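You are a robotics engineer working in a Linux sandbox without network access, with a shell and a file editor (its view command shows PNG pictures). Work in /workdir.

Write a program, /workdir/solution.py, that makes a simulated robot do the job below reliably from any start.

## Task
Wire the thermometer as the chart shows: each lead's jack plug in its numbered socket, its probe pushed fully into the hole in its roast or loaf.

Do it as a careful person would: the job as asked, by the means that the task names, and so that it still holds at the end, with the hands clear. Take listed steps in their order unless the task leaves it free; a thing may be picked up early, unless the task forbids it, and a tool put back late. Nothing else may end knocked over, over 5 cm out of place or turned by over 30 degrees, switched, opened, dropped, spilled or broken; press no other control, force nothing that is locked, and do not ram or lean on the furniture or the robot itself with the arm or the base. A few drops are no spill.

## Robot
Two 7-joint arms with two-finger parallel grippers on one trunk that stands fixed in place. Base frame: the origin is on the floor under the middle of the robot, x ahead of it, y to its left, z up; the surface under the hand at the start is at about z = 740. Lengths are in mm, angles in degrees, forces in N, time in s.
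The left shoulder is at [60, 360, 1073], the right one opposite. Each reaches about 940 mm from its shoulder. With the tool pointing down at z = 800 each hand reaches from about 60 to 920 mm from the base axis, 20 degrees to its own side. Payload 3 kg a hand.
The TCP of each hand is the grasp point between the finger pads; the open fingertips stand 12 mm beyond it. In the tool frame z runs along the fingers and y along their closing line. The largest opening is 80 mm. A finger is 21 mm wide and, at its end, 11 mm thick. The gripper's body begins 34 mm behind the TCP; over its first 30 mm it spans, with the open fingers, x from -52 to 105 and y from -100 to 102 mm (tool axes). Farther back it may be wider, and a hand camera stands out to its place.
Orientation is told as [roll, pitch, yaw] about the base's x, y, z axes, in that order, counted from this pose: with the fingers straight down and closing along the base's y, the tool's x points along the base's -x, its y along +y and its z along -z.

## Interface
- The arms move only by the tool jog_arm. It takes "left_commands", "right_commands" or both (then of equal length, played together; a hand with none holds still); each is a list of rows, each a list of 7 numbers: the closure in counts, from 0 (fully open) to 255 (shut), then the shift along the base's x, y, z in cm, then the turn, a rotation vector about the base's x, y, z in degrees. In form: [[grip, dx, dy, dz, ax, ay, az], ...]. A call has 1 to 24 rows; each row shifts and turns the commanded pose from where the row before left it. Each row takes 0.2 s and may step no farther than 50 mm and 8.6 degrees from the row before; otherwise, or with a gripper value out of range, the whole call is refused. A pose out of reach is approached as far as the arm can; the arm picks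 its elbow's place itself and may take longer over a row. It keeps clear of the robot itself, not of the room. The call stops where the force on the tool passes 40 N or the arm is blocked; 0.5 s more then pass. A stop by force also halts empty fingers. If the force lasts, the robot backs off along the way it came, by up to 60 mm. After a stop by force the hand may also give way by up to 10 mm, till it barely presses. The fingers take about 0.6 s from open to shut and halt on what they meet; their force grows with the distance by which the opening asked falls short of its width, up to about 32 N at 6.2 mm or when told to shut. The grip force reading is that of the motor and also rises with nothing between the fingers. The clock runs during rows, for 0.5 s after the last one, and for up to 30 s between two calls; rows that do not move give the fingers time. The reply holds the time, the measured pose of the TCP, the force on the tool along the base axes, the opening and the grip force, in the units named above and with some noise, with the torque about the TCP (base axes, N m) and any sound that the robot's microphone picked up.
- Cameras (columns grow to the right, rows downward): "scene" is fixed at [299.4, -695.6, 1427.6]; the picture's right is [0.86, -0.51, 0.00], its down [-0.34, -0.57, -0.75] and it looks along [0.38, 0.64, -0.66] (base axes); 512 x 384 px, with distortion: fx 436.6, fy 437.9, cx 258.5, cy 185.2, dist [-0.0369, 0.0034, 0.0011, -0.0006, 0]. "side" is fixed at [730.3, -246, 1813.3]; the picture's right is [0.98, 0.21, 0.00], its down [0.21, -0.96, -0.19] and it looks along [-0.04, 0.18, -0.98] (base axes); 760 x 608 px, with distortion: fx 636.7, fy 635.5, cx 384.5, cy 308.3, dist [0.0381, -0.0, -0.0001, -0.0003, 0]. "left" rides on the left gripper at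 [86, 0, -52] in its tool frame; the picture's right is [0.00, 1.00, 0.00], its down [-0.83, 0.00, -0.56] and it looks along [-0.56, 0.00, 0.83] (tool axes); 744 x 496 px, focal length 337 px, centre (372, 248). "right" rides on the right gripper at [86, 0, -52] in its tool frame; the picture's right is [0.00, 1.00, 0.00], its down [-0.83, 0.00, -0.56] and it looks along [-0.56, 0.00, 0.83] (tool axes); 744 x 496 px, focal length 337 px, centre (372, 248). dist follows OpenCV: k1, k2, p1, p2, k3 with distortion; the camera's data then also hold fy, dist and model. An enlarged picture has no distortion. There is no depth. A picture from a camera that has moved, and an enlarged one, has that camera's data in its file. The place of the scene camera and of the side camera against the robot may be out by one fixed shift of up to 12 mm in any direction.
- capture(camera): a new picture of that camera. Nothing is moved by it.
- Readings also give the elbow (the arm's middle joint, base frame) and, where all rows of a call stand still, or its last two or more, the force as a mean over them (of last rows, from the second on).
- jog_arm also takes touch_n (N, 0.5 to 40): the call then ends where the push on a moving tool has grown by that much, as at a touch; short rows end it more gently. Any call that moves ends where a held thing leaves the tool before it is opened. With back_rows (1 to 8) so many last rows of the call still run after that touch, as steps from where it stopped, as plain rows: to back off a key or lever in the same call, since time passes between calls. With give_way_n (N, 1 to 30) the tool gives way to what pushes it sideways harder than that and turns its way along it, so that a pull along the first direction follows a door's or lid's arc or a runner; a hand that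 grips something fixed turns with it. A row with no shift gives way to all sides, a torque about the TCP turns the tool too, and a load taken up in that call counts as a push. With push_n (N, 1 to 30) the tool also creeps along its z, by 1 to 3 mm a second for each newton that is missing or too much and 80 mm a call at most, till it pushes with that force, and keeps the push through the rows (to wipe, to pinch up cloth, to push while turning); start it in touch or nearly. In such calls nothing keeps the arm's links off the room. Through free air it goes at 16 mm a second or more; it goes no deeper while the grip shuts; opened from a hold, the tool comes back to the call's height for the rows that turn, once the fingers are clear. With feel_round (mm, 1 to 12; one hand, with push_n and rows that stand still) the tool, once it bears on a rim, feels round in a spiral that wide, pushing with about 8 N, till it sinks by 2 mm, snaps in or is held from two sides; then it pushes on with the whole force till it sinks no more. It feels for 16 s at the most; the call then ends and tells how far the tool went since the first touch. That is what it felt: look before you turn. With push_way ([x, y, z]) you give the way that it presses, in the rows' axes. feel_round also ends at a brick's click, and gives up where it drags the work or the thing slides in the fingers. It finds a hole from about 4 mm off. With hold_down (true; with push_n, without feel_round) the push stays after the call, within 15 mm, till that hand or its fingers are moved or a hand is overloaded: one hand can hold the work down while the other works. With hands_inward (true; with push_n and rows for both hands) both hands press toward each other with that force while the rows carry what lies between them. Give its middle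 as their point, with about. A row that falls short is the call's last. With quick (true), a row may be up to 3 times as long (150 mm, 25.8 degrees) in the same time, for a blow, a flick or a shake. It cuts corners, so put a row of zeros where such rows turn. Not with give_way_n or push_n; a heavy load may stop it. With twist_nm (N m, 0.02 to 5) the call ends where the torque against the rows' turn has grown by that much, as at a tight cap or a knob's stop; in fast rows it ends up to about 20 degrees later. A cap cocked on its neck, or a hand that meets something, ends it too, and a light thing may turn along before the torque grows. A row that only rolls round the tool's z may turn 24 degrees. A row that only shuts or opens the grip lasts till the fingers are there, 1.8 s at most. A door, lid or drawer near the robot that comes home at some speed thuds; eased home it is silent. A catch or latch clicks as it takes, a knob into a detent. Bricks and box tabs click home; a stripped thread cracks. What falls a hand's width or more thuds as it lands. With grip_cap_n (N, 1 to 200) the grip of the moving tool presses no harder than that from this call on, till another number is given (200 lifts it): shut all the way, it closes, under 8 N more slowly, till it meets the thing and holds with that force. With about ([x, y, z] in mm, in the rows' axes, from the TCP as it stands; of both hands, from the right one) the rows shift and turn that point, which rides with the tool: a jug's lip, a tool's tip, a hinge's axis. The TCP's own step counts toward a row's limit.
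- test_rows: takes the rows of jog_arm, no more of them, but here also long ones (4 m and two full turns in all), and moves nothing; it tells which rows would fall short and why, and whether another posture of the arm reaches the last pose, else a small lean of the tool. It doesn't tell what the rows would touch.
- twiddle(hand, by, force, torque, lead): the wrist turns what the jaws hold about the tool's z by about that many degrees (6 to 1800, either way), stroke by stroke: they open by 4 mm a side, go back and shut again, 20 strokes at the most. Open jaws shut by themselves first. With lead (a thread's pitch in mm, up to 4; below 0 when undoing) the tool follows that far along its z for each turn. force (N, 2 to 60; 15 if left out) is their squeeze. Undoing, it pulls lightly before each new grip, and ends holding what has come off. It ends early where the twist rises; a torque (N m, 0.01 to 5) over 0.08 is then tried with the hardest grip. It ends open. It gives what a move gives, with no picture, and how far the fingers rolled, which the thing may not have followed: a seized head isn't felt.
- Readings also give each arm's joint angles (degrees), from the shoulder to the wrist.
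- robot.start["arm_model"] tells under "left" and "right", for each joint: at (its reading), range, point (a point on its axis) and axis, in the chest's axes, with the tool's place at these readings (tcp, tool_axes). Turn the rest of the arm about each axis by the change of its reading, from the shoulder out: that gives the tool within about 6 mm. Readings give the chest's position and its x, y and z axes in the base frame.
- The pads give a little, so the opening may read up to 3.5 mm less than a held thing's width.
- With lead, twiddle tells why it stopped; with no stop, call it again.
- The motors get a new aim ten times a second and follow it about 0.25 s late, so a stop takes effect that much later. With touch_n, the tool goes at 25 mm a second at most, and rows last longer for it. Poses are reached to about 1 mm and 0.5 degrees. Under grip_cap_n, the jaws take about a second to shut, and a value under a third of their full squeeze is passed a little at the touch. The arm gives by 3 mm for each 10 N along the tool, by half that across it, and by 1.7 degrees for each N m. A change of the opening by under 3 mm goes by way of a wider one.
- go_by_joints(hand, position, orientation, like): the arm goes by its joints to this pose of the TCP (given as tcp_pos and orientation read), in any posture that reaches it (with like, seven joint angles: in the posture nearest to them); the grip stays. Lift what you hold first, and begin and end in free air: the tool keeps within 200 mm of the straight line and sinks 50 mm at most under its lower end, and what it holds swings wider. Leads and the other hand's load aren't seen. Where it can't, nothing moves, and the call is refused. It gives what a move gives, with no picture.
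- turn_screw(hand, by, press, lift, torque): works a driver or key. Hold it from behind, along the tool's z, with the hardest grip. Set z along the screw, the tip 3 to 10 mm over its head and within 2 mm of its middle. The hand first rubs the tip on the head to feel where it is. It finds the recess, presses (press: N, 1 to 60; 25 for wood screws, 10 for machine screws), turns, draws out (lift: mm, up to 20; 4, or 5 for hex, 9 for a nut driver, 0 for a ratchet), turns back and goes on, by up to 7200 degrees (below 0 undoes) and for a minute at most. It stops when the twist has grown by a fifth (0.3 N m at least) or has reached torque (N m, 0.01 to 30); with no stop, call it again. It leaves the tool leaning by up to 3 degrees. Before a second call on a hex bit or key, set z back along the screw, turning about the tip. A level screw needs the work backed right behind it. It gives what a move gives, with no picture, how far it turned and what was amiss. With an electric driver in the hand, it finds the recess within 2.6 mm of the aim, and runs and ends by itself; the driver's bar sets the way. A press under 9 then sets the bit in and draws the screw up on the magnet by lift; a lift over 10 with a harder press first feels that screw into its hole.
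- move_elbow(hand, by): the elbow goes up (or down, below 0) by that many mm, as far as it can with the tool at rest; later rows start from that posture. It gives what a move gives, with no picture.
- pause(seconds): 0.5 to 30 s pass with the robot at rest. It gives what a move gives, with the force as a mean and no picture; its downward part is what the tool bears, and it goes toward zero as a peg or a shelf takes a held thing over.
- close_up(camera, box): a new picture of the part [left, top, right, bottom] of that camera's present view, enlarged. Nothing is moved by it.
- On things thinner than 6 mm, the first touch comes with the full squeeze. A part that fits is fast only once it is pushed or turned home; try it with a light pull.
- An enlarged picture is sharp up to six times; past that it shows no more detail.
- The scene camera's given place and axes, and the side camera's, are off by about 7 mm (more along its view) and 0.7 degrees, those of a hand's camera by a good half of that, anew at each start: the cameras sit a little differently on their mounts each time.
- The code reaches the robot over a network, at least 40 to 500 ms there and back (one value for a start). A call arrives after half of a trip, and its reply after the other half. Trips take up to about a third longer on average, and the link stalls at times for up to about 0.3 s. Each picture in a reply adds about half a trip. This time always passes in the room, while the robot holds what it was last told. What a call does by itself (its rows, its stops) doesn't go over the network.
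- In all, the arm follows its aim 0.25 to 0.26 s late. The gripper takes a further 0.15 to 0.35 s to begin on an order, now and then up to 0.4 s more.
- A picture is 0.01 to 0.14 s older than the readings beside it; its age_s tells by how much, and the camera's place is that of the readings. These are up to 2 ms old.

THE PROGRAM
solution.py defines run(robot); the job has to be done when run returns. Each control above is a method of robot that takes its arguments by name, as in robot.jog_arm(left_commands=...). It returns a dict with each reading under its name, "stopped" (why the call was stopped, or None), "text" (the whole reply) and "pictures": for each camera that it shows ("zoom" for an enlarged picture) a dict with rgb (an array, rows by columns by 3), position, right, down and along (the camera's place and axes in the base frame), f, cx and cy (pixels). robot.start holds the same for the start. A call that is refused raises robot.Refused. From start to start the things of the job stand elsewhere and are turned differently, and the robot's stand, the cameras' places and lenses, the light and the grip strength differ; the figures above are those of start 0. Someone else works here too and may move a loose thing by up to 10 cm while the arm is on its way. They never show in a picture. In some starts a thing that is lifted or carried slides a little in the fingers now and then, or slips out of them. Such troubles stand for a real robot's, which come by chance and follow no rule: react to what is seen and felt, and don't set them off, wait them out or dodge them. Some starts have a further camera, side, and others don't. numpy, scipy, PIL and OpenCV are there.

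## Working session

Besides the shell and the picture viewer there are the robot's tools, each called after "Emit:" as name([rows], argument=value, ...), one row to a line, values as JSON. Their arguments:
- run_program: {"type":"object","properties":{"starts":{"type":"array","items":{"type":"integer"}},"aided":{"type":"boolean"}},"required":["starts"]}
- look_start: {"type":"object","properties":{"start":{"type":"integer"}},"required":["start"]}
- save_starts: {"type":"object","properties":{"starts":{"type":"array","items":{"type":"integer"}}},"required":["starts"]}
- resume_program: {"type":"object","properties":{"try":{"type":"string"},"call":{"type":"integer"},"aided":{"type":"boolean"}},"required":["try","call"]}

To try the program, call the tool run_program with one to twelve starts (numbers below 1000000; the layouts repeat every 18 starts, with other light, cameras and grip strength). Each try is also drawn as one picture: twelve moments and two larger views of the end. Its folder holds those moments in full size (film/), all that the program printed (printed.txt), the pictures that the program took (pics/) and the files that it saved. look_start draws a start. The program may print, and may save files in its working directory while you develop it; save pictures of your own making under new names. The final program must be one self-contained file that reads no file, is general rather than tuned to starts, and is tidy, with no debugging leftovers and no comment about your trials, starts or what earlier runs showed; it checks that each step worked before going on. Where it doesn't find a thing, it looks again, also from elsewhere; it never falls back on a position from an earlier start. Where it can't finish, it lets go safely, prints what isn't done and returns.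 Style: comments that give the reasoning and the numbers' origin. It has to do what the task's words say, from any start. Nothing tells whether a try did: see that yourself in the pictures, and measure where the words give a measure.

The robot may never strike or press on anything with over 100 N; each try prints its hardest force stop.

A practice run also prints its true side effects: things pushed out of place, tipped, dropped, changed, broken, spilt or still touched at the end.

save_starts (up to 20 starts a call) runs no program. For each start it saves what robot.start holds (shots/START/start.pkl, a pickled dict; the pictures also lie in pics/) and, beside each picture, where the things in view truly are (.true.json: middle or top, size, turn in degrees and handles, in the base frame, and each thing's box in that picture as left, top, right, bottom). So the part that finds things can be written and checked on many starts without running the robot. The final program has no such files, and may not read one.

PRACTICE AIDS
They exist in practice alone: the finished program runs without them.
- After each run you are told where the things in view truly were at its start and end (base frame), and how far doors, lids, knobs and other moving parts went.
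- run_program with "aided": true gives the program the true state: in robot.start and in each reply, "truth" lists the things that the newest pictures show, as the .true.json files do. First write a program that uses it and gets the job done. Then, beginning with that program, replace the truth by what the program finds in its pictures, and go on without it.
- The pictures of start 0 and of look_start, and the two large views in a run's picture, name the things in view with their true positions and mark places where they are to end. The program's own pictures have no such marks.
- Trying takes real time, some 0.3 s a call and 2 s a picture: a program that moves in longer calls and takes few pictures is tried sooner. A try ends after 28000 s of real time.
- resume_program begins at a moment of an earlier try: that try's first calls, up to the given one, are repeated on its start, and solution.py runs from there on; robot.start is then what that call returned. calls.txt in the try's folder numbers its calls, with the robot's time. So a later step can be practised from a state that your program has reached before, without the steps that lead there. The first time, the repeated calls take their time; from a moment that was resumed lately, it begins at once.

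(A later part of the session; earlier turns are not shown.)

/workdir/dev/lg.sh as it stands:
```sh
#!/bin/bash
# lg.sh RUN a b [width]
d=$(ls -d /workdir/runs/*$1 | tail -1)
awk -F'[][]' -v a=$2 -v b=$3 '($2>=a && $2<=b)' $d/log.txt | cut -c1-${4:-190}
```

Emit:
run_program(starts=[37,40,41,45,46,48,55,19,58,59,63,66], aided=true)

```text
start 37: the program ran to its end; ended at 1026 s after 521 calls; force stops 0; side effects: none; picture: runs/031_start37/film.png
truly, at the start (base frame, mm): blue probe lead middle [651.0, -66.0, 743.0]; blue jack plug middle [644.0, 199.0, 746.0], turned 172.0 degrees; blue probe middle [663.0, -355.0, 747.0], turned -10.0 degrees; yellow probe lead middle [540.0, 63.0, 742.0]; yellow jack plug middle [532.0, -207.0, 746.0], turned 180.0 degrees; yellow probe middle [551.0, 359.0, 747.0], turned -3.0 degrees; green probe lead middle [690.0, 83.0, 742.0]; green jack plug middle [716.0, -187.0, 746.0], turned -173.0 degrees; green probe middle [668.0, 377.0, 747.0], turned -4.0 degrees; red probe lead middle [659.0, 54.0, 743.0]; red jack plug middle [711.0, 318.0, 746.0], turned 174.0 degrees; red probe middle [614.0, -237.0, 747.0], turned -11.0 degrees; grey thermometer middle [787.0, 9.0, 804.0], turned -83.0 degrees
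truly, at the end (base frame, mm): blue probe lead middle [607.0, -98.0, 760.0]; blue jack plug middle [719.0, 57.0, 788.0], turned 80.0 degrees; blue probe middle [766.0, -189.0, 785.0], turned -139.0 degrees; yellow probe lead middle [597.0, 69.0, 760.0]; yellow jack plug middle [723.0, 19.0, 788.0], turned 133.0 degrees; yellow probe middle [751.0, 193.0, 785.0], turned -90.0 degrees; green probe lead middle [642.0, 125.0, 762.0]; green jack plug middle [730.0, -18.0, 788.0], turned -74.0 degrees; green probe middle [754.0, 333.0, 785.0], turned -90.0 degrees; red probe lead middle [642.0, -146.0, 767.0]; red jack plug middle [733.0, -56.0, 788.0], turned -82.0 degrees; red probe middle [770.0, -329.0, 785.0], turned 92.0 degrees; beef roast middle [836.0, 332.0, 786.0], turned -91.0 degrees; bread loaf middle [841.0, 192.0, 794.0], turned -91.0 degrees; meat loaf middle [857.0, -325.0, 780.0], turned -88.0 degrees; pork roast middle [850.0, -186.0, 782.0], turned -88.0 degrees
[151] green plug: the hand met something on its way down
[172] green plug: the hand met something on its way down
[244] green plug: the hand met something on its way down
[521] All four leads are wired.
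16:s-yl 62:s-bl 116:m-rr 136:r-rl 148:r-gl 157:r-gl 169:r-gl 178:r-rl 190:s-rl 241:r-gl 250:r-gl 262:m-gl 280:s-gl 329:s-yr 376:s-gr 415:r-br 427:s-br 471:s-rr

start 40: the program ran to its end; ended at 887 s after 496 calls; force stops 0; side effects: none; picture: runs/031_start40/film.png
truly, at the start (base frame, mm): blue probe lead middle [671.0, 29.0, 743.0]; blue jack plug middle [635.0, 296.0, 746.0], turned -79.0 degrees; blue probe middle [680.0, -267.0, 747.0], turned 1.0 degrees; yellow probe lead middle [574.0, 184.0, 742.0]; yellow jack plug middle [547.0, -86.0, 746.0], turned 176.0 degrees; yellow probe middle [605.0, 478.0, 747.0], turned -7.0 degrees; green probe lead middle [651.0, 129.0, 742.0]; green jack plug middle [664.0, -141.0, 746.0], turned -178.0 degrees; green probe middle [649.0, 425.0, 747.0], turned 2.0 degrees; red probe lead middle [645.0, 175.0, 743.0]; red jack plug middle [709.0, 437.0, 746.0], turned 173.0 degrees; red probe middle [612.0, -113.0, 747.0], turned 7.0 degrees; meat loaf middle [822.0, -230.0, 780.0], turned -97.0 degrees; pork roast middle [835.0, -91.0, 782.0], turned -97.0 degrees; roasting tin middle [830.0, -161.0, 749.0], turned -97.0 degrees
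truly, at the end (base frame, mm): blue probe lead middle [673.0, 27.0, 754.0]; blue jack plug middle [745.0, 168.0, 788.0], turned 43.0 degrees; blue probe middle [751.0, -81.0, 785.0], turned -96.0 degrees; yellow probe lead middle [608.0, 196.0, 759.0]; yellow jack plug middle [743.0, 130.0, 788.0], turned -110.0 degrees; yellow probe middle [767.0, 300.0, 785.0], turned -84.0 degrees; green probe lead middle [638.0, 240.0, 760.0]; green jack plug middle [742.0, 92.0, 788.0], turned -130.0 degrees; green probe middle [757.0, 440.0, 785.0], turned -86.0 degrees; red probe lead middle [637.0, -24.0, 761.0]; red jack plug middle [739.0, 54.0, 788.0], turned 82.0 degrees; red probe middle [736.0, -220.0, 785.0], turned 59.0 degrees; meat loaf middle [823.0, -230.0, 780.0], turned -97.0 degrees; beef roast middle [840.0, 446.0, 786.0], turned -86.0 degrees; pork roast middle [836.0, -91.0, 782.0], turned -96.0 degrees; bread loaf middle [858.0, 306.0, 794.0], turned -86.0 degrees
[496] All four leads are wired.
18:s-yl 68:s-bl 120:m-rr 138:r-rl 150:s-rl 197:r-gl 209:s-gl 274:s-yr 316:s-gr 366:m-rr 386:r-br 398:s-br 448:s-rr

start 41: the program ran to its end; ended at 839 s after 442 calls; force stops 0; side effects: none; picture: runs/031_start41/film.png
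truly, at the start (base frame, mm): blue probe lead middle [625.0, 55.0, 742.0]; blue jack plug middle [622.0, 325.0, 746.0], turned -177.0 degrees; blue probe middle [633.0, -241.0, 747.0], turned 0.0 degrees; yellow probe lead middle [548.0, -2.0, 742.0]; yellow jack plug middle [532.0, -272.0, 746.0], turned 178.0 degrees; yellow probe middle [567.0, 294.0, 747.0], turned -5.0 degrees; green probe lead middle [664.0, 52.0, 742.0]; green jack plug middle [665.0, -219.0, 746.0], turned -178.0 degrees; green probe middle [663.0, 348.0, 747.0], turned -1.0 degrees; red probe lead middle [635.0, -74.0, 743.0]; red jack plug middle [618.0, 196.0, 746.0], turned -89.0 degrees; red probe middle [648.0, -370.0, 747.0], turned 2.0 degrees; pork roast middle [820.0, -182.0, 782.0], turned -87.0 degrees; meat loaf middle [831.0, -322.0, 780.0], turned -87.0 degrees; grey thermometer middle [813.0, 10.0, 804.0], turned -90.0 degrees; roasting tin middle [827.0, -252.0, 749.0], turned -87.0 degrees
truly, at the end (base frame, mm): blue probe lead middle [646.0, -19.0, 758.0]; blue jack plug middle [751.0, 67.0, 788.0], turned -91.0 degrees; blue probe middle [739.0, -188.0, 785.0], turned 93.0 degrees; yellow probe lead middle [627.0, 88.0, 759.0]; yellow jack plug middle [751.0, 29.0, 788.0], turned -172.0 degrees; yellow probe middle [789.0, 208.0, 785.0], turned -81.0 degrees; green probe lead middle [656.0, 132.0, 763.0]; green jack plug middle [751.0, -9.0, 788.0], turned -154.0 degrees; green probe middle [767.0, 347.0, 785.0], turned -82.0 degrees; red probe lead middle [638.0, -141.0, 760.0]; red jack plug middle [752.0, -47.0, 788.0], turned -89.0 degrees; red probe middle [744.0, -327.0, 785.0], turned -87.0 degrees; meat loaf middle [832.0, -322.0, 780.0], turned -87.0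 degrees; pork roast middle [823.0, -182.0, 782.0], turned -86.0 degrees; beef roast middle [848.0, 358.0, 786.0], turned -82.0 degrees; roasting tin middle [828.0, -252.0, 749.0], turned -87.0 degrees
[442] All four leads are wired.
16:s-yl 67:s-bl 119:s-rl 175:m-br 196:r-gl 208:s-gl 259:s-yr 302:s-br 343:s-rr 396:s-gr

start 45: the program ran to its end; ended at 866 s after 508 calls; force stops 0; side effects: none; picture: runs/031_start45/film.png
truly, at the start (base frame, mm): blue probe lead middle [645.0, -9.0, 742.0]; blue jack plug middle [646.0, 254.0, 746.0], turned -167.0 degrees; blue probe middle [648.0, -300.0, 747.0], turned 4.0 degrees; yellow probe lead middle [629.0, 43.0, 743.0]; yellow jack plug middle [665.0, -223.0, 746.0], turned -179.0 degrees; yellow probe middle [632.0, 333.0, 747.0], turned -15.0 degrees; green probe lead middle [694.0, 65.0, 742.0]; green jack plug middle [693.0, -206.0, 746.0], turned -179.0 degrees; green probe middle [697.0, 361.0, 747.0], turned -1.0 degrees; red probe lead middle [558.0, -18.0, 742.0]; red jack plug middle [534.0, 252.0, 746.0], turned -173.0 degrees; red probe middle [584.0, -313.0, 747.0], turned 4.0 degrees; bread loaf middle [844.0, 209.0, 794.0], turned -88.0 degrees; beef roast middle [831.0, 348.0, 786.0], turned -88.0 degrees; grey thermometer middle [831.0, 20.0, 804.0], turned -78.0 degrees; roasting tin middle [839.0, 278.0, 749.0], turned -88.0 degrees
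truly, at the end (base frame, mm): blue probe lead middle [674.0, -40.0, 759.0]; blue jack plug middle [759.0, 63.0, 788.0], turned -85.0 degrees; blue probe middle [780.0, -182.0, 785.0], turned 82.0 degrees; yellow probe lead middle [625.0, 74.0, 761.0]; yellow jack plug middle [767.0, 25.0, 788.0], turned -79.0 degrees; yellow probe middle [757.0, 204.0, 785.0], turned -87.0 degrees; green probe lead middle [664.0, 129.0, 761.0]; green jack plug middle [775.0, -12.0, 788.0], turned -83.0 degrees; green probe middle [752.0, 344.0, 785.0], turned -87.0 degrees; red probe lead middle [648.0, -142.0, 760.0]; red jack plug middle [782.0, -49.0, 788.0], turned -77.0 degrees; red probe middle [759.0, -323.0, 785.0], turned -97.0 degrees; beef roast middle [834.0, 348.0, 786.0], turned -87.0 degrees; bread loaf middle [848.0, 208.0, 794.0], turned -88.0 degrees; meat loaf middle [845.0, -333.0, 780.0], turned -96.0 degrees; pork roast middle [864.0, -193.0, 782.0], turned -97.0 degrees
[508] All four leads are wired.
16:s-rl 70:r-bl 82:s-bl 138:m-yl 157:s-yl 215:r-gl 227:s-gl 284:s-br 336:s-yr 375:s-rr 427:r-gr 439:r-gr 451:s-gr

start 46: the program ran to its end; ended at 1168 s after 622 calls; force stops 0; side effects: none; picture: runs/031_start46/film.png
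truly, at the start (base frame, mm): blue probe lead middle [659.0, -19.0, 742.0]; blue jack plug middle [662.0, 252.0, 746.0], turned -179.0 degrees; blue probe middle [657.0, -315.0, 747.0], turned -1.0 degrees; yellow probe lead middle [553.0, 119.0, 742.0]; yellow jack plug middle [535.0, -151.0, 746.0], turned 178.0 degrees; yellow probe middle [573.0, 415.0, 747.0], turned -5.0 degrees; green probe lead middle [679.0, 111.0, 742.0]; green jack plug middle [669.0, -160.0, 746.0], turned 180.0 degrees; green probe middle [690.0, 407.0, 747.0], turned -3.0 degrees; red probe lead middle [569.0, -19.0, 742.0]; red jack plug middle [589.0, 251.0, 746.0], turned 178.0 degrees; red probe middle [548.0, -314.0, 747.0], turned -5.0 degrees; bread loaf middle [825.0, 244.0, 794.0], turned -90.0 degrees
truly, at the end (base frame, mm): blue probe lead middle [624.0, -24.0, 760.0]; blue jack plug middle [777.0, 113.0, 788.0], turned 94.0 degrees; blue probe middle [736.0, -126.0, 785.0], turned 174.0 degrees; yellow probe lead middle [620.0, 122.0, 758.0]; yellow jack plug middle [781.0, 75.0, 788.0], turned 159.0 degrees; yellow probe middle [738.0, 245.0, 785.0], turned -68.0 degrees; green probe lead middle [652.0, 186.0, 759.0]; green jack plug middle [784.0, 38.0, 788.0], turned 97.0 degrees; green probe middle [737.0, 385.0, 785.0], turned -91.0 degrees; red probe lead middle [659.0, -78.0, 760.0]; red jack plug middle [787.0, 0.0, 788.0], turned 95.0 degrees; red probe middle [743.0, -266.0, 785.0], turned 91.0 degrees; beef roast middle [819.0, 384.0, 786.0], turned -90.0 degrees; bread loaf middle [827.0, 244.0, 794.0], turned -91.0 degrees; meat loaf middle [830.0, -266.0, 780.0], turned -90.0 degrees; pork roast middle [821.0, -126.0, 782.0], turned -90.0 degrees
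[201] red plug: it did not snap home
[622] All four leads are wired.
18:s-yl 104:s-rl 211:s-rl 267:r-bl 279:s-bl 334:r-gl 346:s-gl 397:s-yr 441:r-br 453:s-br 498:s-rr 547:r-gr 559:m-gr 579:s-gr

start 48: the program ran to its end; ended at 1186 s after 650 calls; force stops 0; side effects: none; picture: runs/031_start48/film.png
truly, at the start (base frame, mm): blue probe lead middle [648.0, -19.0, 742.0]; blue jack plug middle [658.0, 251.0, 746.0], turned 180.0 degrees; blue probe middle [638.0, -315.0, 747.0], turned -3.0 degrees; yellow probe lead middle [543.0, -126.0, 742.0]; yellow jack plug middle [548.0, -397.0, 746.0], turned -177.0 degrees; yellow probe middle [538.0, 170.0, 747.0], turned 0.0 degrees; green probe lead middle [682.0, -189.0, 742.0]; green jack plug middle [695.0, -460.0, 746.0], turned -176.0 degrees; green probe middle [670.0, 107.0, 747.0], turned 2.0 degrees; red probe lead middle [598.0, -159.0, 742.0]; red jack plug middle [601.0, 112.0, 746.0], turned -179.0 degrees; red probe middle [595.0, -455.0, 747.0], turned -1.0 degrees; beef roast middle [839.0, 227.0, 786.0], turned -90.0 degrees; bread loaf middle [847.0, 87.0, 794.0], turned -90.0 degrees; roasting tin middle [844.0, 157.0, 749.0], turned -90.0 degrees; small trussed chicken middle [628.0, 474.0, 785.0], turned -90.0 degrees
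truly, at the end (base frame, mm): blue probe lead middle [650.0, -152.0, 760.0]; blue jack plug middle [751.0, -33.0, 788.0], turned -77.0 degrees; blue probe middle [812.0, -278.0, 785.0], turned -87.0 degrees; yellow probe lead middle [619.0, -27.0, 758.0]; yellow jack plug middle [752.0, -71.0, 788.0], turned 113.0 degrees; yellow probe middle [766.0, 87.0, 785.0], turned -5.0 degrees; green probe lead middle [658.0, 24.0, 764.0]; green jack plug middle [752.0, -109.0, 788.0], turned 88.0 degrees; green probe middle [758.0, 226.0, 785.0], turned 90.0 degrees; red probe lead middle [660.0, -245.0, 758.0]; red jack plug middle [751.0, -147.0, 788.0], turned 91.0 degrees; red probe middle [815.0, -412.0, 785.0], turned 99.0 degrees; beef roast middle [840.0, 227.0, 786.0], turned -90.0 degrees; bread loaf middle [856.0, 87.0, 794.0], turned -90.0 degrees; roasting tin middle [845.0, 157.0, 749.0], turned -90.0 degrees; meat loaf middle [902.0, -411.0, 780.0], turned -90.0 degrees
[330] blue probe: it did not snap home
[423] blue probe: it did not snap home
[650] All four leads are wired.
22:s-yl 69:m-yr 87:s-rl 145:r-bl 157:s-bl 206:r-gl 218:s-gl 264:s-br 340:m-br 360:s-br 433:s-br 489:s-rr 548:s-yr 596:r-gr 608:s-gr

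start 55: the program ran to its end; ended at 999 s after 479 calls; force stops 0; side effects: none; picture: runs/031_start55/film.png
truly, at the start (base frame, mm): blue probe lead middle [651.0, -66.0, 743.0]; blue jack plug middle [644.0, 199.0, 746.0], turned 172.0 degrees; blue probe middle [663.0, -355.0, 747.0], turned -10.0 degrees; yellow probe lead middle [540.0, 63.0, 742.0]; yellow jack plug middle [532.0, -207.0, 746.0], turned 180.0 degrees; yellow probe middle [551.0, 359.0, 747.0], turned -3.0 degrees; green probe lead middle [690.0, 83.0, 742.0]; green jack plug middle [716.0, -187.0, 746.0], turned -173.0 degrees; green probe middle [668.0, 377.0, 747.0], turned -4.0 degrees; red probe lead middle [659.0, 54.0, 743.0]; red jack plug middle [711.0, 318.0, 746.0], turned 174.0 degrees; red probe middle [614.0, -237.0, 747.0], turned -11.0 degrees
truly, at the end (base frame, mm): blue probe lead middle [610.0, -94.0, 759.0]; blue jack plug middle [722.0, 59.0, 788.0], turned 41.0 degrees; blue probe middle [770.0, -188.0, 785.0], turned -89.0 degrees; yellow probe lead middle [596.0, 79.0, 760.0]; yellow jack plug middle [726.0, 21.0, 788.0], turned 132.0 degrees; yellow probe middle [752.0, 193.0, 785.0], turned -91.0 degrees; green probe lead middle [645.0, 135.0, 760.0]; green jack plug middle [729.0, -16.0, 788.0], turned -117.0 degrees; green probe middle [776.0, 333.0, 785.0], turned -90.0 degrees; red probe lead middle [640.0, -144.0, 762.0]; red jack plug middle [735.0, -54.0, 788.0], turned -83.0 degrees; red probe middle [769.0, -328.0, 785.0], turned -88.0 degrees; bread loaf middle [842.0, 192.0, 794.0], turned -91.0 degrees; beef roast middle [859.0, 331.0, 786.0], turned -91.0 degrees; meat loaf middle [857.0, -325.0, 780.0], turned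 -88.0 degrees; pork roast middle [855.0, -184.0, 782.0], turned -88.0 degrees
[479] All four leads are wired.
16:s-yl 67:s-bl 129:m-rr 147:r-rl 159:s-rl 207:r-gl 219:r-gl 231:s-gl 278:s-br 326:s-yr 373:s-rr 419:r-gr 431:s-gr

start 19: the program ran to its end; ended at 1069 s after 541 calls; force stops 0; side effects: none; picture: runs/031_start19/film.png
truly, at the start (base frame, mm): blue probe lead middle [651.0, -66.0, 743.0]; blue jack plug middle [644.0, 199.0, 746.0], turned 172.0 degrees; blue probe middle [663.0, -355.0, 747.0], turned -10.0 degrees; yellow probe lead middle [540.0, 63.0, 742.0]; yellow jack plug middle [532.0, -207.0, 746.0], turned 180.0 degrees; yellow probe middle [551.0, 359.0, 747.0], turned -3.0 degrees; green probe lead middle [690.0, 83.0, 742.0]; green jack plug middle [716.0, -187.0, 746.0], turned -173.0 degrees; green probe middle [668.0, 377.0, 747.0], turned -4.0 degrees; red probe lead middle [659.0, 54.0, 743.0]; red jack plug middle [711.0, 318.0, 746.0], turned 174.0 degrees; red probe middle [614.0, -237.0, 747.0], turned -11.0 degrees; bread loaf middle [841.0, 192.0, 794.0], turned -91.0 degrees; beef roast middle [835.0, 332.0, 786.0], turned -91.0 degrees; grey thermometer middle [787.0, 9.0, 804.0], turned -83.0 degrees; roasting tin middle [839.0, 262.0, 749.0], turned -91.0 degrees
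truly, at the end (base frame, mm): blue probe lead middle [604.0, -52.0, 758.0]; blue jack plug middle [719.0, 58.0, 788.0], turned -53.0 degrees; blue probe middle [767.0, -187.0, 785.0], turned -177.0 degrees; yellow probe lead middle [614.0, 49.0, 763.0]; yellow jack plug middle [725.0, 20.0, 788.0], turned 127.0 degrees; yellow probe middle [752.0, 193.0, 785.0], turned -91.0 degrees; green probe lead middle [628.0, 145.0, 759.0]; green jack plug middle [730.0, -18.0, 788.0], turned 169.0 degrees; green probe middle [757.0, 333.0, 785.0], turned -91.0 degrees; red probe lead middle [666.0, -148.0, 766.0]; red jack plug middle [735.0, -56.0, 788.0], turned -82.0 degrees; red probe middle [769.0, -328.0, 785.0], turned 92.0 degrees; beef roast middle [839.0, 332.0, 786.0], turned -91.0 degrees; bread loaf middle [841.0, 192.0, 794.0], turned -91.0 degrees; meat loaf middle [857.0, -325.0, 780.0], turned -88.0 degrees; pork roast middle [852.0, -184.0, 782.0], turned -88.0 degrees
[139] green plug: the hand met something on its way down
[541] All four leads are wired.
16:s-yl 68:s-bl 118:m-rr 136:r-gl 145:r-gl 157:r-gl 169:s-gl 230:r-rl 242:m-gr 260:s-rl 310:s-yr 354:s-gr 400:r-br 412:m-br 432:s-rr 475:m-br 496:s-br

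start 58: the program ran to its end; ended at 929 s after 515 calls; force stops 1, the hardest at 40 N; side effects: none; picture: runs/031_start58/film.png
truly, at the start (base frame, mm): blue probe lead middle [671.0, 29.0, 743.0]; blue jack plug middle [635.0, 296.0, 746.0], turned -79.0 degrees; blue probe middle [680.0, -267.0, 747.0], turned 1.0 degrees; yellow probe lead middle [574.0, 184.0, 742.0]; yellow jack plug middle [547.0, -86.0, 746.0], turned 176.0 degrees; yellow probe middle [605.0, 478.0, 747.0], turned -7.0 degrees; green probe lead middle [651.0, 129.0, 742.0]; green jack plug middle [664.0, -141.0, 746.0], turned -178.0 degrees; green probe middle [649.0, 425.0, 747.0], turned 2.0 degrees; red probe lead middle [645.0, 175.0, 743.0]; red jack plug middle [709.0, 437.0, 746.0], turned 173.0 degrees; red probe middle [612.0, -113.0, 747.0], turned 7.0 degrees; meat loaf middle [822.0, -230.0, 780.0], turned -97.0 degrees; pork roast middle [835.0, -91.0, 782.0], turned -97.0 degrees; roasting tin middle [830.0, -161.0, 749.0], turned -97.0 degrees; grey thermometer middle [804.0, 108.0, 804.0], turned -92.0 degrees
truly, at the end (base frame, mm): blue probe lead middle [675.0, 13.0, 757.0]; blue jack plug middle [745.0, 168.0, 788.0], turned -91.0 degrees; blue probe middle [754.0, -81.0, 785.0], turned -97.0 degrees; yellow probe lead middle [612.0, 199.0, 759.0]; yellow jack plug middle [743.0, 130.0, 788.0], turned 140.0 degrees; yellow probe middle [775.0, 302.0, 785.0], turned -85.0 degrees; green probe lead middle [637.0, 242.0, 759.0]; green jack plug middle [741.0, 92.0, 788.0], turned -98.0 degrees; green probe middle [758.0, 440.0, 785.0], turned -86.0 degrees; red probe lead middle [636.0, -23.0, 760.0]; red jack plug middle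 [740.0, 54.0, 788.0], turned 74.0 degrees; red probe middle [735.0, -220.0, 785.0], turned -100.0 degrees; meat loaf middle [823.0, -230.0, 780.0], turned -97.0 degrees; beef roast middle [840.0, 446.0, 786.0], turned -86.0 degrees; pork roast middle [838.0, -91.0, 782.0], turned -97.0 degrees; bread loaf middle [865.0, 307.0, 794.0], turned -87.0 degrees
[515] All four leads are wired.
18:s-yl 71:s-bl 127:m-rr 147:r-rl 159:s-rl 211:r-gl 223:s-gl 287:s-yr 340:s-gr 391:m-rr 409:r-br 421:s-br 468:s-rr

start 59: the program ran to its end; ended at 858 s after 454 calls; force stops 1, the hardest at 40 N; side effects: none; picture: runs/031_start59/film.png
truly, at the start (base frame, mm): blue probe lead middle [625.0, 55.0, 742.0]; blue jack plug middle [622.0, 325.0, 746.0], turned -177.0 degrees; blue probe middle [633.0, -241.0, 747.0], turned 0.0 degrees; yellow probe lead middle [548.0, -2.0, 742.0]; yellow jack plug middle [532.0, -273.0, 746.0], turned 178.0 degrees; yellow probe middle [567.0, 293.0, 747.0], turned -5.0 degrees; green probe lead middle [664.0, 52.0, 742.0]; green jack plug middle [665.0, -219.0, 746.0], turned -178.0 degrees; green probe middle [663.0, 348.0, 747.0], turned -1.0 degrees; red probe lead middle [635.0, -75.0, 743.0]; red jack plug middle [618.0, 196.0, 746.0], turned -89.0 degrees; red probe middle [648.0, -371.0, 747.0], turned 2.0 degrees; pork roast middle [820.0, -183.0, 782.0], turned -87.0 degrees; meat loaf middle [831.0, -322.0, 780.0], turned -87.0 degrees; roasting tin middle [827.0, -252.0, 749.0], turned -87.0 degrees; grey thermometer middle [813.0, 10.0, 804.0], turned -90.0 degrees
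truly, at the end (base frame, mm): blue probe lead middle [646.0, -17.0, 760.0]; blue jack plug middle [752.0, 67.0, 788.0], turned 94.0 degrees; blue probe middle [736.0, -188.0, 785.0], turned 94.0 degrees; yellow probe lead middle [625.0, 84.0, 759.0]; yellow jack plug middle [751.0, 29.0, 788.0], turned 106.0 degrees; yellow probe middle [783.0, 207.0, 785.0], turned -80.0 degrees; green probe lead middle [653.0, 133.0, 761.0]; green jack plug middle [751.0, -9.0, 788.0], turned 99.0 degrees; green probe middle [764.0, 345.0, 785.0], turned -82.0 degrees; red probe lead middle [637.0, -144.0, 759.0]; red jack plug middle [752.0, -47.0, 788.0], turned -89.0 degrees; red probe middle [747.0, -328.0, 785.0], turned -87.0 degrees; pork roast middle [821.0, -183.0, 782.0], turned -86.0 degrees; meat loaf middle [834.0, -322.0, 780.0], turned -86.0 degrees; beef roast middle [845.0, 357.0, 786.0], turned -82.0 degrees; bread loaf middle [872.0, 219.0, 794.0], turned -82.0 degrees
[454] All four leads are wired.
16:s-yl 85:s-bl 142:s-rl 190:m-br 210:r-gl 222:s-gl 273:s-yr 316:s-br 359:s-rr 401:s-gr

start 63: the program ran to its end; ended at 1082 s after 541 calls; force stops 0; side effects: none; picture: runs/031_start63/film.png
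truly, at the start (base frame, mm): blue probe lead middle [645.0, -9.0, 742.0]; blue jack plug middle [646.0, 254.0, 746.0], turned -167.0 degrees; blue probe middle [648.0, -300.0, 747.0], turned 4.0 degrees; yellow probe lead middle [629.0, 43.0, 743.0]; yellow jack plug middle [665.0, -223.0, 746.0], turned -179.0 degrees; yellow probe middle [632.0, 333.0, 747.0], turned -15.0 degrees; green probe lead middle [694.0, 65.0, 742.0]; green jack plug middle [693.0, -206.0, 746.0], turned -179.0 degrees; green probe middle [697.0, 361.0, 747.0], turned -1.0 degrees; red probe lead middle [558.0, -18.0, 742.0]; red jack plug middle [534.0, 252.0, 746.0], turned -173.0 degrees; red probe middle [584.0, -313.0, 747.0], turned 4.0 degrees; beef roast middle [831.0, 348.0, 786.0], turned -88.0 degrees; bread loaf middle [844.0, 209.0, 794.0], turned -88.0 degrees; roasting tin middle [839.0, 278.0, 749.0], turned -88.0 degrees; small trussed chicken middle [628.0, 574.0, 785.0], turned -90.0 degrees
truly, at the end (base frame, mm): blue probe lead middle [670.0, -43.0, 760.0]; blue jack plug middle [768.0, 67.0, 788.0], turned -98.0 degrees; blue probe middle [774.0, -184.0, 785.0], turned 83.0 degrees; yellow probe lead middle [627.0, 75.0, 761.0]; yellow jack plug middle [773.0, 29.0, 788.0], turned -81.0 degrees; yellow probe middle [756.0, 204.0, 785.0], turned -87.0 degrees; green probe lead middle [667.0, 132.0, 760.0]; green jack plug middle [780.0, -8.0, 788.0], turned -112.0 degrees; green probe middle [753.0, 344.0, 785.0], turned -87.0 degrees; red probe lead middle [652.0, -139.0, 760.0]; red jack plug middle [787.0, -46.0, 788.0], turned -79.0 degrees; red probe middle [758.0, -323.0, 785.0], turned -97.0 degrees; beef roast middle [835.0, 348.0, 786.0], turned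 -88.0 degrees; bread loaf middle [847.0, 208.0, 794.0], turned -88.0 degrees; meat loaf middle [845.0, -333.0, 780.0], turned -96.0 degrees; pork roast middle [858.0, -193.0, 782.0], turned -96.0 degrees
[541] All four leads are wired.
16:s-rl 69:r-bl 81:s-bl 159:m-yl 180:s-yl 269:r-gl 281:s-gl 332:s-yr 382:s-br 425:s-rr 468:r-gr 480:m-gr 498:s-gr

start 66: the program ran to its end; ended at 938 s after 511 calls; force stops 0; side effects: none; picture: runs/031_start66/film.png
truly, at the start (base frame, mm): blue probe lead middle [648.0, -20.0, 742.0]; blue jack plug middle [659.0, 251.0, 746.0], turned 180.0 degrees; blue probe middle [638.0, -316.0, 747.0], turned -3.0 degrees; yellow probe lead middle [543.0, -126.0, 742.0]; yellow jack plug middle [548.0, -397.0, 746.0], turned -177.0 degrees; yellow probe middle [538.0, 170.0, 747.0], turned 0.0 degrees; green probe lead middle [682.0, -189.0, 742.0]; green jack plug middle [695.0, -460.0, 746.0], turned -176.0 degrees; green probe middle [670.0, 107.0, 747.0], turned 2.0 degrees; red probe lead middle [598.0, -159.0, 742.0]; red jack plug middle [601.0, 112.0, 746.0], turned -179.0 degrees; red probe middle [595.0, -455.0, 747.0], turned -1.0 degrees; meat loaf middle [874.0, -416.0, 780.0], turned -91.0 degrees; pork roast middle [875.0, -276.0, 782.0], turned -91.0 degrees; roasting tin middle [876.0, -346.0, 749.0], turned -91.0 degrees
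truly, at the end (base frame, mm): blue probe lead middle [674.0, -93.0, 763.0]; blue jack plug middle [753.0, -34.0, 788.0], turned 95.0 degrees; blue probe middle [791.0, -274.0, 785.0], turned -91.0 degrees; yellow probe lead middle [616.0, -14.0, 757.0]; yellow jack plug middle [752.0, -72.0, 788.0], turned 140.0 degrees; yellow probe middle [766.0, 86.0, 785.0], turned 88.0 degrees; green probe lead middle [659.0, 33.0, 760.0]; green jack plug middle [753.0, -110.0, 788.0], turned -90.0 degrees; green probe middle [760.0, 228.0, 785.0], turned 90.0 degrees; red probe lead middle [662.0, -233.0, 757.0]; red jack plug middle [752.0, -147.0, 788.0], turned 94.0 degrees; red probe middle [788.0, -414.0, 785.0], turned 90.0 degrees; beef roast middle [843.0, 227.0, 786.0], turned -91.0 degrees; bread loaf middle [855.0, 86.0, 794.0], turned -90.0 degrees; meat loaf middle [875.0, -416.0, 780.0], turned -91.0 degrees; roasting tin middle [845.0, 157.0, 749.0], turned -90.0 degrees
[511] All four leads are wired.
22:s-yl 72:m-yr 90:s-rl 146:r-gl 158:s-gl 211:m-yr 229:r-bl 241:s-bl 299:s-br 343:s-rr 390:m-gr 408:s-yr 455:s-gr
```

```bash
cd /workdir && dev/lg.sh 031_start46 120 165 165 | grep -v 'circ'
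```

```text
[120] carry l 8 g 255 [110.7 5.8 -27.1] [0 0 0] touch=8 -> [720.6 5 788.2] [-22 -24 12] F [0.3 -0.4 -0.3] w 10.9 T [730 3 780] 90
[121] __init__>force l 4 g 255 [0 0 0] -> [720.4 5 788.3] [-22 -24 12] F [-0.3 0.1 0 ] w 10.9 T [730 2 780] 90
[122] fit red plug [726.9 2.8 779.2] yaw 2.9 up 0.2 q 0.98 tool [-3.6 0 12.1] lean 25.1 err [-0 1 -0.8] 90
[122] off [31.8 -0.4 7.9] twist [-0.2 0.2 -0.2]
[123] plug_in>line_up l 12 g 255 [17.8 0.4 3.4] touch=4 -> [737.2 2.7 790.6] [-22 -24 12] F [-0.3 0.2 0.1] w 10.9 T [748 0 782] 90
[124] fit red plug [744.3 0.7 782.7] yaw 2.6 up 0.3 q 0.98 tool [-3.8 -0 12.3] lean 25.0 err [-0.7 0.8 0.7] 90
[124] off [15.5 2.7 5.1] twist [-0.2 0.3 0.1]
[125] plug_in>line_up l 7 g 255 [8.3 3.1 0.6] touch=4 -> [745.6 6.9 791.5] [-22 -24 12] F [0.2 0.4 -0.2] w 10.9 T [757 4 783] 90
[126] fit red plug [753.4 3.8 781.9] yaw 2.7 up 0.2 q 0.93 tool [-3.8 -0 12.2] lean 25.1 err [-0.6 -0.1 -1.1] 90
[126] off [6.4 -0.8 5 ] twist [-0.3 0.2 0 ]
[127] plug_in>feel l 23 g 255 [15.4 0.7 0 ] touch=2.5 -> [749.8 6.8 791.9] [-22 -24 12] F [-1 -0.7 0.5] w 10.9 row 11 changed by as much as was asked; the comm T [76
[128] plug_in l 2 g 255 [-3 -0.1 0 ] -> [748.8 5.9 791.8] [-22 -24 12] F [-1.4 -0.1 -0.6] w 10.9 T [760 3 783] 90
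[129] fit red plug [756 3 783] yaw 2.8 up 0.3 q 0.89 tool [-3.8 0 12.2] lean 24.9 err [-1 0.2 -0 ] 90
[129] off [3.2 0.2 4.2] twist [-0.2 0.3 -0.1]
[130] plug_in>line_up l 5 g 255 [-0 0.2 4.2] touch=4 -> [747.8 6.9 796.2] [-22 -24 12] F [0.1 0.1 0.2] w 10.9 T [758 5 788] 90
[131] fit red plug [754.5 4.5 787.5] yaw 2.6 up 0.2 q 0.96 tool [-3.8 -0 12.3] lean 25.1 err [-1.4 0.7 -0.5] 90
[131] off [4.5 -0.9 -0.2] twist [-0.3 0.2 0.1]
[132] enter>feel l 15 g 255 [10 0.5 0 ] touch=2.5 -> [751.3 6.2 793.7] [-22 -24 12] F [-0.6 0.4 1.1] w 10.9 row 9 changed by as much as was asked; the comma T [763 4
[133] enter>feel l 10 g 255 [6.5 0.3 0 ] touch=2.5 -> [752.6 5.6 797.1] [-22 -24 12] F [0.3 0.3 1 ] w 10.9 row 3 changed by as much as was asked; the comma T [764 4 
[134] fit red plug [760.5 3.9 786.7] yaw 2.6 up 0.3 q 0.98 tool [-3.8 -0 12.2] lean 25.0 err [-0.5 0 -1.2] 90
[134] off [-0.8 -0.1 -0.3] twist [-0.3 0.3 0 ]
[135] plug_in l 4 g 255 [0 -0.1 -0.3] push_=2 -> [754 6.5 796.7] [-22 -24 12] F [-1.2 0.5 0.1] w 10.9 T [765 4 788] 90
[136] enter>feel l 6 g 255 [3.8 0.2 0 ] touch=2.5 -> [757.7 6.6 796 ] [-22 -24 12] F [-1.2 1.1 2.1] w 10.9 T [769 4 788] 90
[137] fit red plug [767.3 3.3 787 ] yaw 2.8 up 0.3 q 1.00 tool [-3.8 0 12.2] lean 24.9 err [1.2 -0.6 -1 ] 90
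[138] straighten>force l 4 g 255 [0 0 0] -> [757.7 6.6 796 ] [-22 -24 12] F [-1.4 0.8 2.3] w 10.9 T [769 4 788] 90
[139] straighten>give_way l 2 g 255 [-0 0.2 0.8] -> [757.7 6.8 796.1] [-22 -24 12] F [0.5 -2.2 0.4] w 10.9 T [769 4 788] 90
[140] straighten>force l 4 g 255 [0 0 0] -> [757.7 6.8 796.1] [-22 -24 12] F [-0.2 -2.9 0.5] w 10.9 T [769 4 788] 90
[141] straighten>give_way l 2 g 255 [0 -1 0.2] -> [757.9 6.6 796.1] [-22 -24 12] F [-1.4 2.1 1.2] w 10.9 T [769 4 788] 90
[142] straighten>force l 4 g 255 [0 0 0] -> [757.9 6.6 796.1] [-22 -24 12] F [-2.5 1.2 1.4] w 10.9 T [769 4 788] 90
[143] straighten>give_way l 2 g 255 [-0 0.4 0.5] -> [758 6.7 796.2] [-22 -24 12] F [-2.6 0.3 -0.6] w 10.9 T [769 4 788] 90
[144] push_home>straighten l 4 g 255 [0 0 0] grip_=2 -> [758.2 6.7 796.2] [-22 -24 12] F [-2.9 0.1 -0.5] w 11.6 T [769 4 788] 90
[145] push_home>straighten l 12 g 255 [-1.7 -0.2 -0.7] [0 -9 3] -> [756.1 5.6 797.5] [-24 -33 16] F [0.8 1.8 -0.4] w 11.9 T [769 4 788] 90
[146] push_home>straighten l 4 g 255 [0 0 0] grip_=200 -> [756.1 5.7 797.2] [-24 -33 16] F [0.2 2.7 -0.2] w 10.7 T [769 4 788] 90
[147] fit red plug [766.2 3.8 787.6] yaw 1.8 up 3.5 q 0.72 tool [-2.5 -0.6 12.7] lean 32.2 err [0.2 -0.1 -0.2] 90
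[148] straighten>force l 4 g 255 [0 0 0] -> [756.1 5.8 797.2] [-24 -33 16] F [0.1 3.1 -0.3] w 10.7 T [769 4 788] 90
[149] straighten>give_way l 2 g 255 [-0 1 -0.1] -> [756.6 6.6 797.9] [-24 -33 16] F [1.7 -0.2 0.5] w 10.6 T [769 4 788] 90
[150] straighten>force l 4 g 255 [0 0 0] -> [756.6 6.6 798 ] [-24 -33 16] F [0.4 -0 0.4] w 10.6 T [769 4 788] 90
[151] push_home>straighten l 4 g 255 [0 0 0] grip_=2 -> [756.6 6.7 797.9] [-24 -33 16] F [0.2 -0.3 0.2] w 12.0 T [769 4 788] 90
[152] push_home>straighten l 5 g 255 [0.1 -0.7 2 ] [0 2 2] -> [756.7 5.1 797.6] [-24 -31 17] F [0.3 0.2 -0.8] w 12.0 T [769 4 789] 88
[153] push_home>straighten l 4 g 255 [0 0 0] grip_=200 -> [756.7 5.2 798 ] [-24 -31 17] F [0.3 0.5 -1.9] w 10.7 T [769 4 789] 87
[154] fit red plug [764.3 2.7 789.1] yaw 2.5 up 1.0 q 0.67 tool [-1.8 -0.5 12.5] lean 33.2 err [-1.8 -1.1 0.2] 87
[154] fit red plug [764.5 1.9 787.8] yaw -1.1 up -4.7 q 0.62 tool [-1.1 -0.8 13.8] lean 39.7 err [-1.5 -2.2 -1.4] 87
[154] fit red plug [764.7 2.8 789.4] yaw 2.8 up 2.2 q 0.77 tool [-2.4 -0.5 12.5] lean 31.9 err [-1.3 -1 0.5] 87
[155] straighten>force l 4 g 255 [0 0 0] -> [756.7 5.2 798 ] [-24 -31 17] F [-0.4 0.6 -2.2] w 10.7 T [769 4 789] 87
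[156] straighten>give_way l 2 g 255 [-0 0.1 -0.8] -> [756.7 5.2 798 ] [-24 -31 17] F [-0.2 -0.1 -0.5] w 10.7 T [769 4 789] 87
[157] straighten>force l 4 g 255 [0 0 0] -> [756.7 5.2 797.9] [-24 -31 17] F [-0.3 0.4 -0.6] w 10.7 T [769 4 789] 87
[158] push_home>straighten l 4 g 255 [0 0 0] grip_=2 -> [756.7 5.2 797.5] [-23 -31 17] F [0.1 -0.1 0.6] w 11.6 T [769 4 789] 88
[159] push_home>straighten l 3 g 255 [0 0 1.6] [0 0 1] -> [757 5.6 800.4] [-24 -31 18] F [-0.4 -0.2 -1.2] w 11.6 T [769 4 790] 85
[160] push_home>straighten l 4 g 255 [0 0 0] grip_=200 -> [757 5.6 800.4] [-24 -31 18] F [-0.2 0.2 -0.1] w 10.7 T [769 4 790] 85
[161] push_home>push l 8 g 255 [2 0.1 0 ] -> [757 5.5 800.5] [-23 -31 18] F [-5.9 2.4 0.9] w 10.7 T [769 4 790] 85
[162] push>give_way l 2 g 255 [-0 0.8 0.3] -> [757.1 5.6 800.4] [-23 -31 18] F [-4.7 1.7 0.7] w 10.7 T [769 4 790] 85
[163] push_home>push l 8 g 255 [2 0.1 0 ] -> [757.2 5.5 800.5] [-23 -31 18] F [-8.4 2 1.5] w 10.7 T [769 4 790] 85
[164] push>give_way l 2 g 255 [-0 0.7 0.5] -> [757.2 5.6 800.6] [-23 -31 18] F [-7.8 1 -0.1] w 10.7 T [769 4 790] 85
[165] push_home>push l 8 g 255 [2 0.1 0 ] -> [758.7 6.4 799.6] [-23 -31 18] F [-8.5 -0.6 -0.1] w 10.7 T [771 3 790] 85
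```

```bash
cd /workdir && dev/lg.sh 031_start48 280 325 165 | grep -v 'circ'; grep -h "40 N\|passed\|backed" runs/031_start5[89]/*/log.txt runs/031_start5[89]/log.txt 2>/dev/null | cut -c1-250
```

```text
[280] probe_in>line_up r 9 g 255 [12.8 -0.4 1.7] touch=4 -> [692.7 -274.6 788.5] [21 -15 -7] F [-0.2 0.1 -0.2] w 12.9 T [724 -273 781] 90
[281] fit blue probe [703.9 -271.7 781.4] yaw -1.8 up -0.2 q 0.77 tool [-9.5 0.1 11.3] lean 15.8 err [-0.1 0.7 0.3] 90
[281] off [18.9 0.4 3.5] twist [0 -0.2 0.2]
[282] probe_in>line_up r 9 g 255 [11.9 0.1 3.5] touch=4 -> [705.7 -274.1 792.3] [21 -15 -7] F [0.2 -0.3 -0.1] w 12.9 T [736 -273 785] 90
[283] fit blue probe [717 -271.7 783.3] yaw -1.8 up -0.1 q 0.78 tool [-9.5 0 11.3] lean 15.7 err [0.9 0.7 -1.7] 90
[283] off [5.8 0.1 -0.2] twist [0.1 -0.1 0.3]
[284] enter>feel r 24 g 255 [16.8 -0.5 0 ] touch=2.5 -> [713.4 -273.4 792.1] [21 -15 -7] F [-0.1 -0.1 0.6] w 12.9 row 14 changed by as much as was asked; the comm T 
[285] enter>feel r 24 g 255 [16.1 -0.4 0 ] touch=2.5 -> [730.9 -274.5 792.2] [21 -15 -7] F [-1.1 -0.5 -0.5] w 12.9 T [761 -273 785] 90
[286] fit blue probe [742.6 -272.7 783.6] yaw -1.9 up 0.0 q 0.76 tool [-9.7 0 11.3] lean 15.6 err [1.6 -0.3 -1.4] 90
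[287] straighten>force r 4 g 255 [0 0 0] -> [730.9 -274.4 792.3] [21 -15 -7] F [-0.8 -0.1 -0.1] w 12.9 T [761 -273 785] 90
[288] push_home>straighten r 4 g 255 [0 0 0] grip_=2 -> [730.9 -274.6 792.3] [21 -15 -7] F [-0.2 -0.3 0.1] w 13.5 T [761 -273 785] 90
[289] push_home>straighten r 10 g 255 [-1.1 0 -0.4] [0 -8 -3] -> [730.5 -275 791.7] [21 -22 -10] F [-0.3 -0.2 -0.7] w 13.4 T [762 -273 785] 90
[290] push_home>straighten r 4 g 255 [0 0 0] grip_=200 -> [730.5 -275 791.7] [21 -22 -10] F [0.2 -0.1 -0.4] w 12.4 T [762 -273 785] 90
[291] fit blue probe [741.1 -274.5 786.2] yaw -3.5 up 3.9 q 0.60 tool [-8.6 -0.1 10.6] lean 19.3 err [-0.8 -2.8 2.6] 90
[291] fit blue probe [743.2 -273 782.5] yaw 0.5 up -4.9 q 0.70 tool [-8.9 0.2 15.1] lean 28.9 err [1.1 0.2 -4.2] 90
[291] fit blue probe [741.1 -274.7 786.2] yaw -3.9 up 3.8 q 0.60 tool [-8.6 -0.2 10.5] lean 19.2 err [-0.8 -3.1 2.5] 90
[291] fit blue probe [743.3 -273.5 782 ] yaw -0.9 up -6.1 q 0.77 tool [-8.9 -0.5 15.4] lean 29.5 err [1.2 -0.8 -5.1] 90
[292] straighten>force r 4 g 255 [0 0 0] -> [730.5 -275 791.7] [21 -22 -10] F [-0.1 -0.1 -0.1] w 12.4 T [762 -273 785] 90
[293] push_home>straighten r 4 g 255 [0 0 0] grip_=2 -> [730.5 -275 791.6] [21 -22 -10] F [-0.2 -0.2 0 ] w 13.6 T [762 -273 785] 90
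[294] push_home>straighten r 9 g 255 [-1.4 0.9 -7.8] [0 -6 -1] -> [729.9 -275.1 788 ] [23 -28 -12] F [0.6 -1.3 4.6] w 13.7 T [762 -273 782] 94
[295] push_home>straighten r 4 g 255 [0 0 0] grip_=200 -> [729.9 -275.1 788 ] [23 -28 -11] F [0.6 -1.2 3.9] w 12.8 T [762 -273 782] 94
[296] fit blue probe [741.1 -272.5 779.6] yaw -1.2 up 0.3 q 0.86 tool [-8 -0.4 13.5] lean 29.4 err [-0.9 0 -2.3] 94
[297] push_home>push r 8 g 255 [5 -0.1 0 ] -> [731.4 -273.5 787 ] [23 -28 -11] F [-9.8 -1.3 5.6] w 12.8 T [763 -273 782] 94
[298] push>give_way r 2 g 255 [-0 -0.6 1 ] -> [731.5 -273.5 787.1] [23 -28 -11] F [-7.9 -1.1 3.8] w 12.8 T [763 -273 782] 94
[299] push_home>push r 8 g 255 [5 -0.1 0 ] -> [736.6 -273.5 786.7] [23 -28 -11] F [-7.1 -0.3 3.8] w 12.8 T [769 -273 782] 93
[300] push>give_way r 2 g 255 [-0 -0.2 1 ] -> [736.7 -273.6 787 ] [23 -28 -11] F [-6.4 0.3 2.8] w 12.8 T [769 -273 783] 93
[301] push_home>push r 8 g 255 [5 -0.1 0 ] -> [741.6 -275.5 787.4] [23 -28 -11] F [-7.5 0 3.7] w 12.8 T [773 -273 783] 93
[302] push>give_way r 2 g 255 [-0 -0.1 1 ] -> [741.7 -275.5 787.6] [23 -28 -11] F [-6.6 1.2 2.1] w 12.8 T [773 -273 783] 93
[303] push_home>push r 8 g 255 [5 -0.1 0 ] -> [746.4 -275.6 788.4] [23 -28 -11] F [-5.8 -0.4 1.5] w 12.8 T [778 -273 783] 93
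[304] push>give_way r 2 g 255 [-0 -0.2 0.5] -> [746.6 -275.7 789.2] [23 -28 -11] F [-3.8 1 0.6] w 12.8 T [779 -273 783] 92
[305] push_home>push r 8 g 255 [5 -0.1 0 ] -> [747.8 -275.2 789.2] [23 -28 -11] F [-11.5 -1.3 2.7] w 12.8 T [781 -273 783] 92
[306] push>give_way r 2 g 255 [-0 -0.6 0.9] -> [749.8 -274.4 789.7] [23 -28 -11] F [-8.4 -1.2 0.6] w 12.8 T [782 -273 783] 92
[307] push_home>push r 8 g 255 [5 -0.1 0 ] -> [751.8 -275.2 788.7] [23 -28 -11] F [-11.1 -0.6 1.2] w 12.8 T [786 -273 784] 92
[308] push>give_way r 2 g 255 [-0 -0.3 0.4] -> [751.9 -275.2 788.7] [23 -28 -11] F [-10.9 -0.3 -0.2] w 12.8 T [786 -273 784] 92
[309] probe_in>push_home r 4 g 255 [-3 0.1 0 ] -> [751.9 -275.3 789 ] [23 -28 -11] F [-2.5 1.2 -0.3] w 12.8 T [786 -273 784] 92
[310] fit blue probe [767.6 -274.1 781.7] yaw -1.8 up -0.2 q 0.87 tool [-8.2 -0.5 13.5] lean 29.1 err [1.6 -1.7 -2.4] 92
[311] straighten>force r 4 g 255 [0 0 0] -> [751.9 -275.4 789.1] [23 -28 -11] F [-2.6 0.8 -1.3] w 12.8 T [786 -273 784] 92
[312] straighten>give_way r 2 g 255 [0 0.2 -0.4] -> [751.9 -275.4 789 ] [23 -28 -11] F [0.6 0.1 -1.1] w 12.8 T [786 -273 784] 92
[313] straighten>force r 4 g 255 [0 0 0] -> [751.9 -275.4 788.9] [23 -28 -11] F [0.8 0.6 0.1] w 12.8 T [786 -273 784] 92
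[314] push_home>straighten r 4 g 255 [0 0 0] grip_=2 -> [754.7 -275.9 788.8] [23 -28 -11] F [0.5 0.9 1.5] w 13.9 T [786 -274 784] 91
[315] push_home>straighten r 3 g 255 [-2.8 0.3 0.4] [0 1 0] -> [753.6 -275.7 791.4] [23 -28 -11] F [3.8 -0.5 0.6] w 13.9 T [786 -274 784] 91
[316] push_home>straighten r 4 g 255 [0 0 0] grip_=200 -> [753.3 -275.8 791 ] [23 -28 -11] F [3.9 0.2 1.2] w 13.0 T [785 -274 784] 91
[317] fit blue probe [765.1 -273.7 782.7] yaw -1.9 up 0.3 q 0.86 tool [-8.4 -0.5 13.4] lean 29.0 err [0.1 -0.4 -1.2] 91
[318] push_home>push r 8 g 255 [5 -0.1 0 ] -> [753.2 -275 789.3] [23 -28 -11] F [-7.8 -1.3 2.5] w 13.0 T [786 -274 784] 91
[319] push>give_way r 2 g 255 [-0 -0.5 0.8] -> [753.3 -275.1 789.3] [23 -28 -11] F [-6 0.7 1.7] w 13.0 T [787 -274 784] 91
[320] push_home>push r 8 g 255 [5 -0.1 0 ] -> [756.7 -276.4 789.9] [23 -28 -11] F [-10.9 -0.7 3.2] w 13.0 T [789 -274 784] 91
[321] push>give_way r 2 g 255 [-0 -0.4 1 ] -> [757.9 -276.4 791.1] [23 -28 -11] F [-8.6 0.3 1.3] w 13.0 T [790 -274 784] 91
[322] push_home>push r 8 g 255 [5 -0.1 0 ] -> [762.8 -276.4 791.1] [23 -27 -11] F [-8.4 0.8 1.4] w 13.0 T [795 -274 784] 91
[323] push>give_way r 2 g 255 [0 0.1 0.5] -> [762.9 -276.4 791.1] [23 -27 -11] F [-8.6 0.8 1.2] w 13.0 T [795 -274 784] 91
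[324] push_home>push r 8 g 255 [5 -0.1 0 ] -> [766.9 -276 792.3] [23 -27 -11] F [-8.3 0.8 0.6] w 13.0 T [800 -274 784] 91
[325] r 20 g 255 [-85.2 2.3 0 ] touch=12 -> [685 -275.1 792.2] [23 -27 -11] F [0.6 -0.1 0.9] w 13.0 T [718 -272 785] 90
[413] rake>touch_down r 21 g 250 [0 0 -21] touch=3 -> [702.8 -216.2 754.3] [0 -23 0] F [-0.8 0 0.4] w 0.8 row 17 passed its limit at 40 N (the readings ar T [675 -275 748] 90
[214] rake>touch_down r 21 g 250 [0 0 -21] touch=3 -> [682.6 -184.7 755 ] [0 -23 0] F [0 0.8 -0.8] w 2.7 row 18 passed its limit at 40 N (the readings ar T [666 -219 747] 90
```

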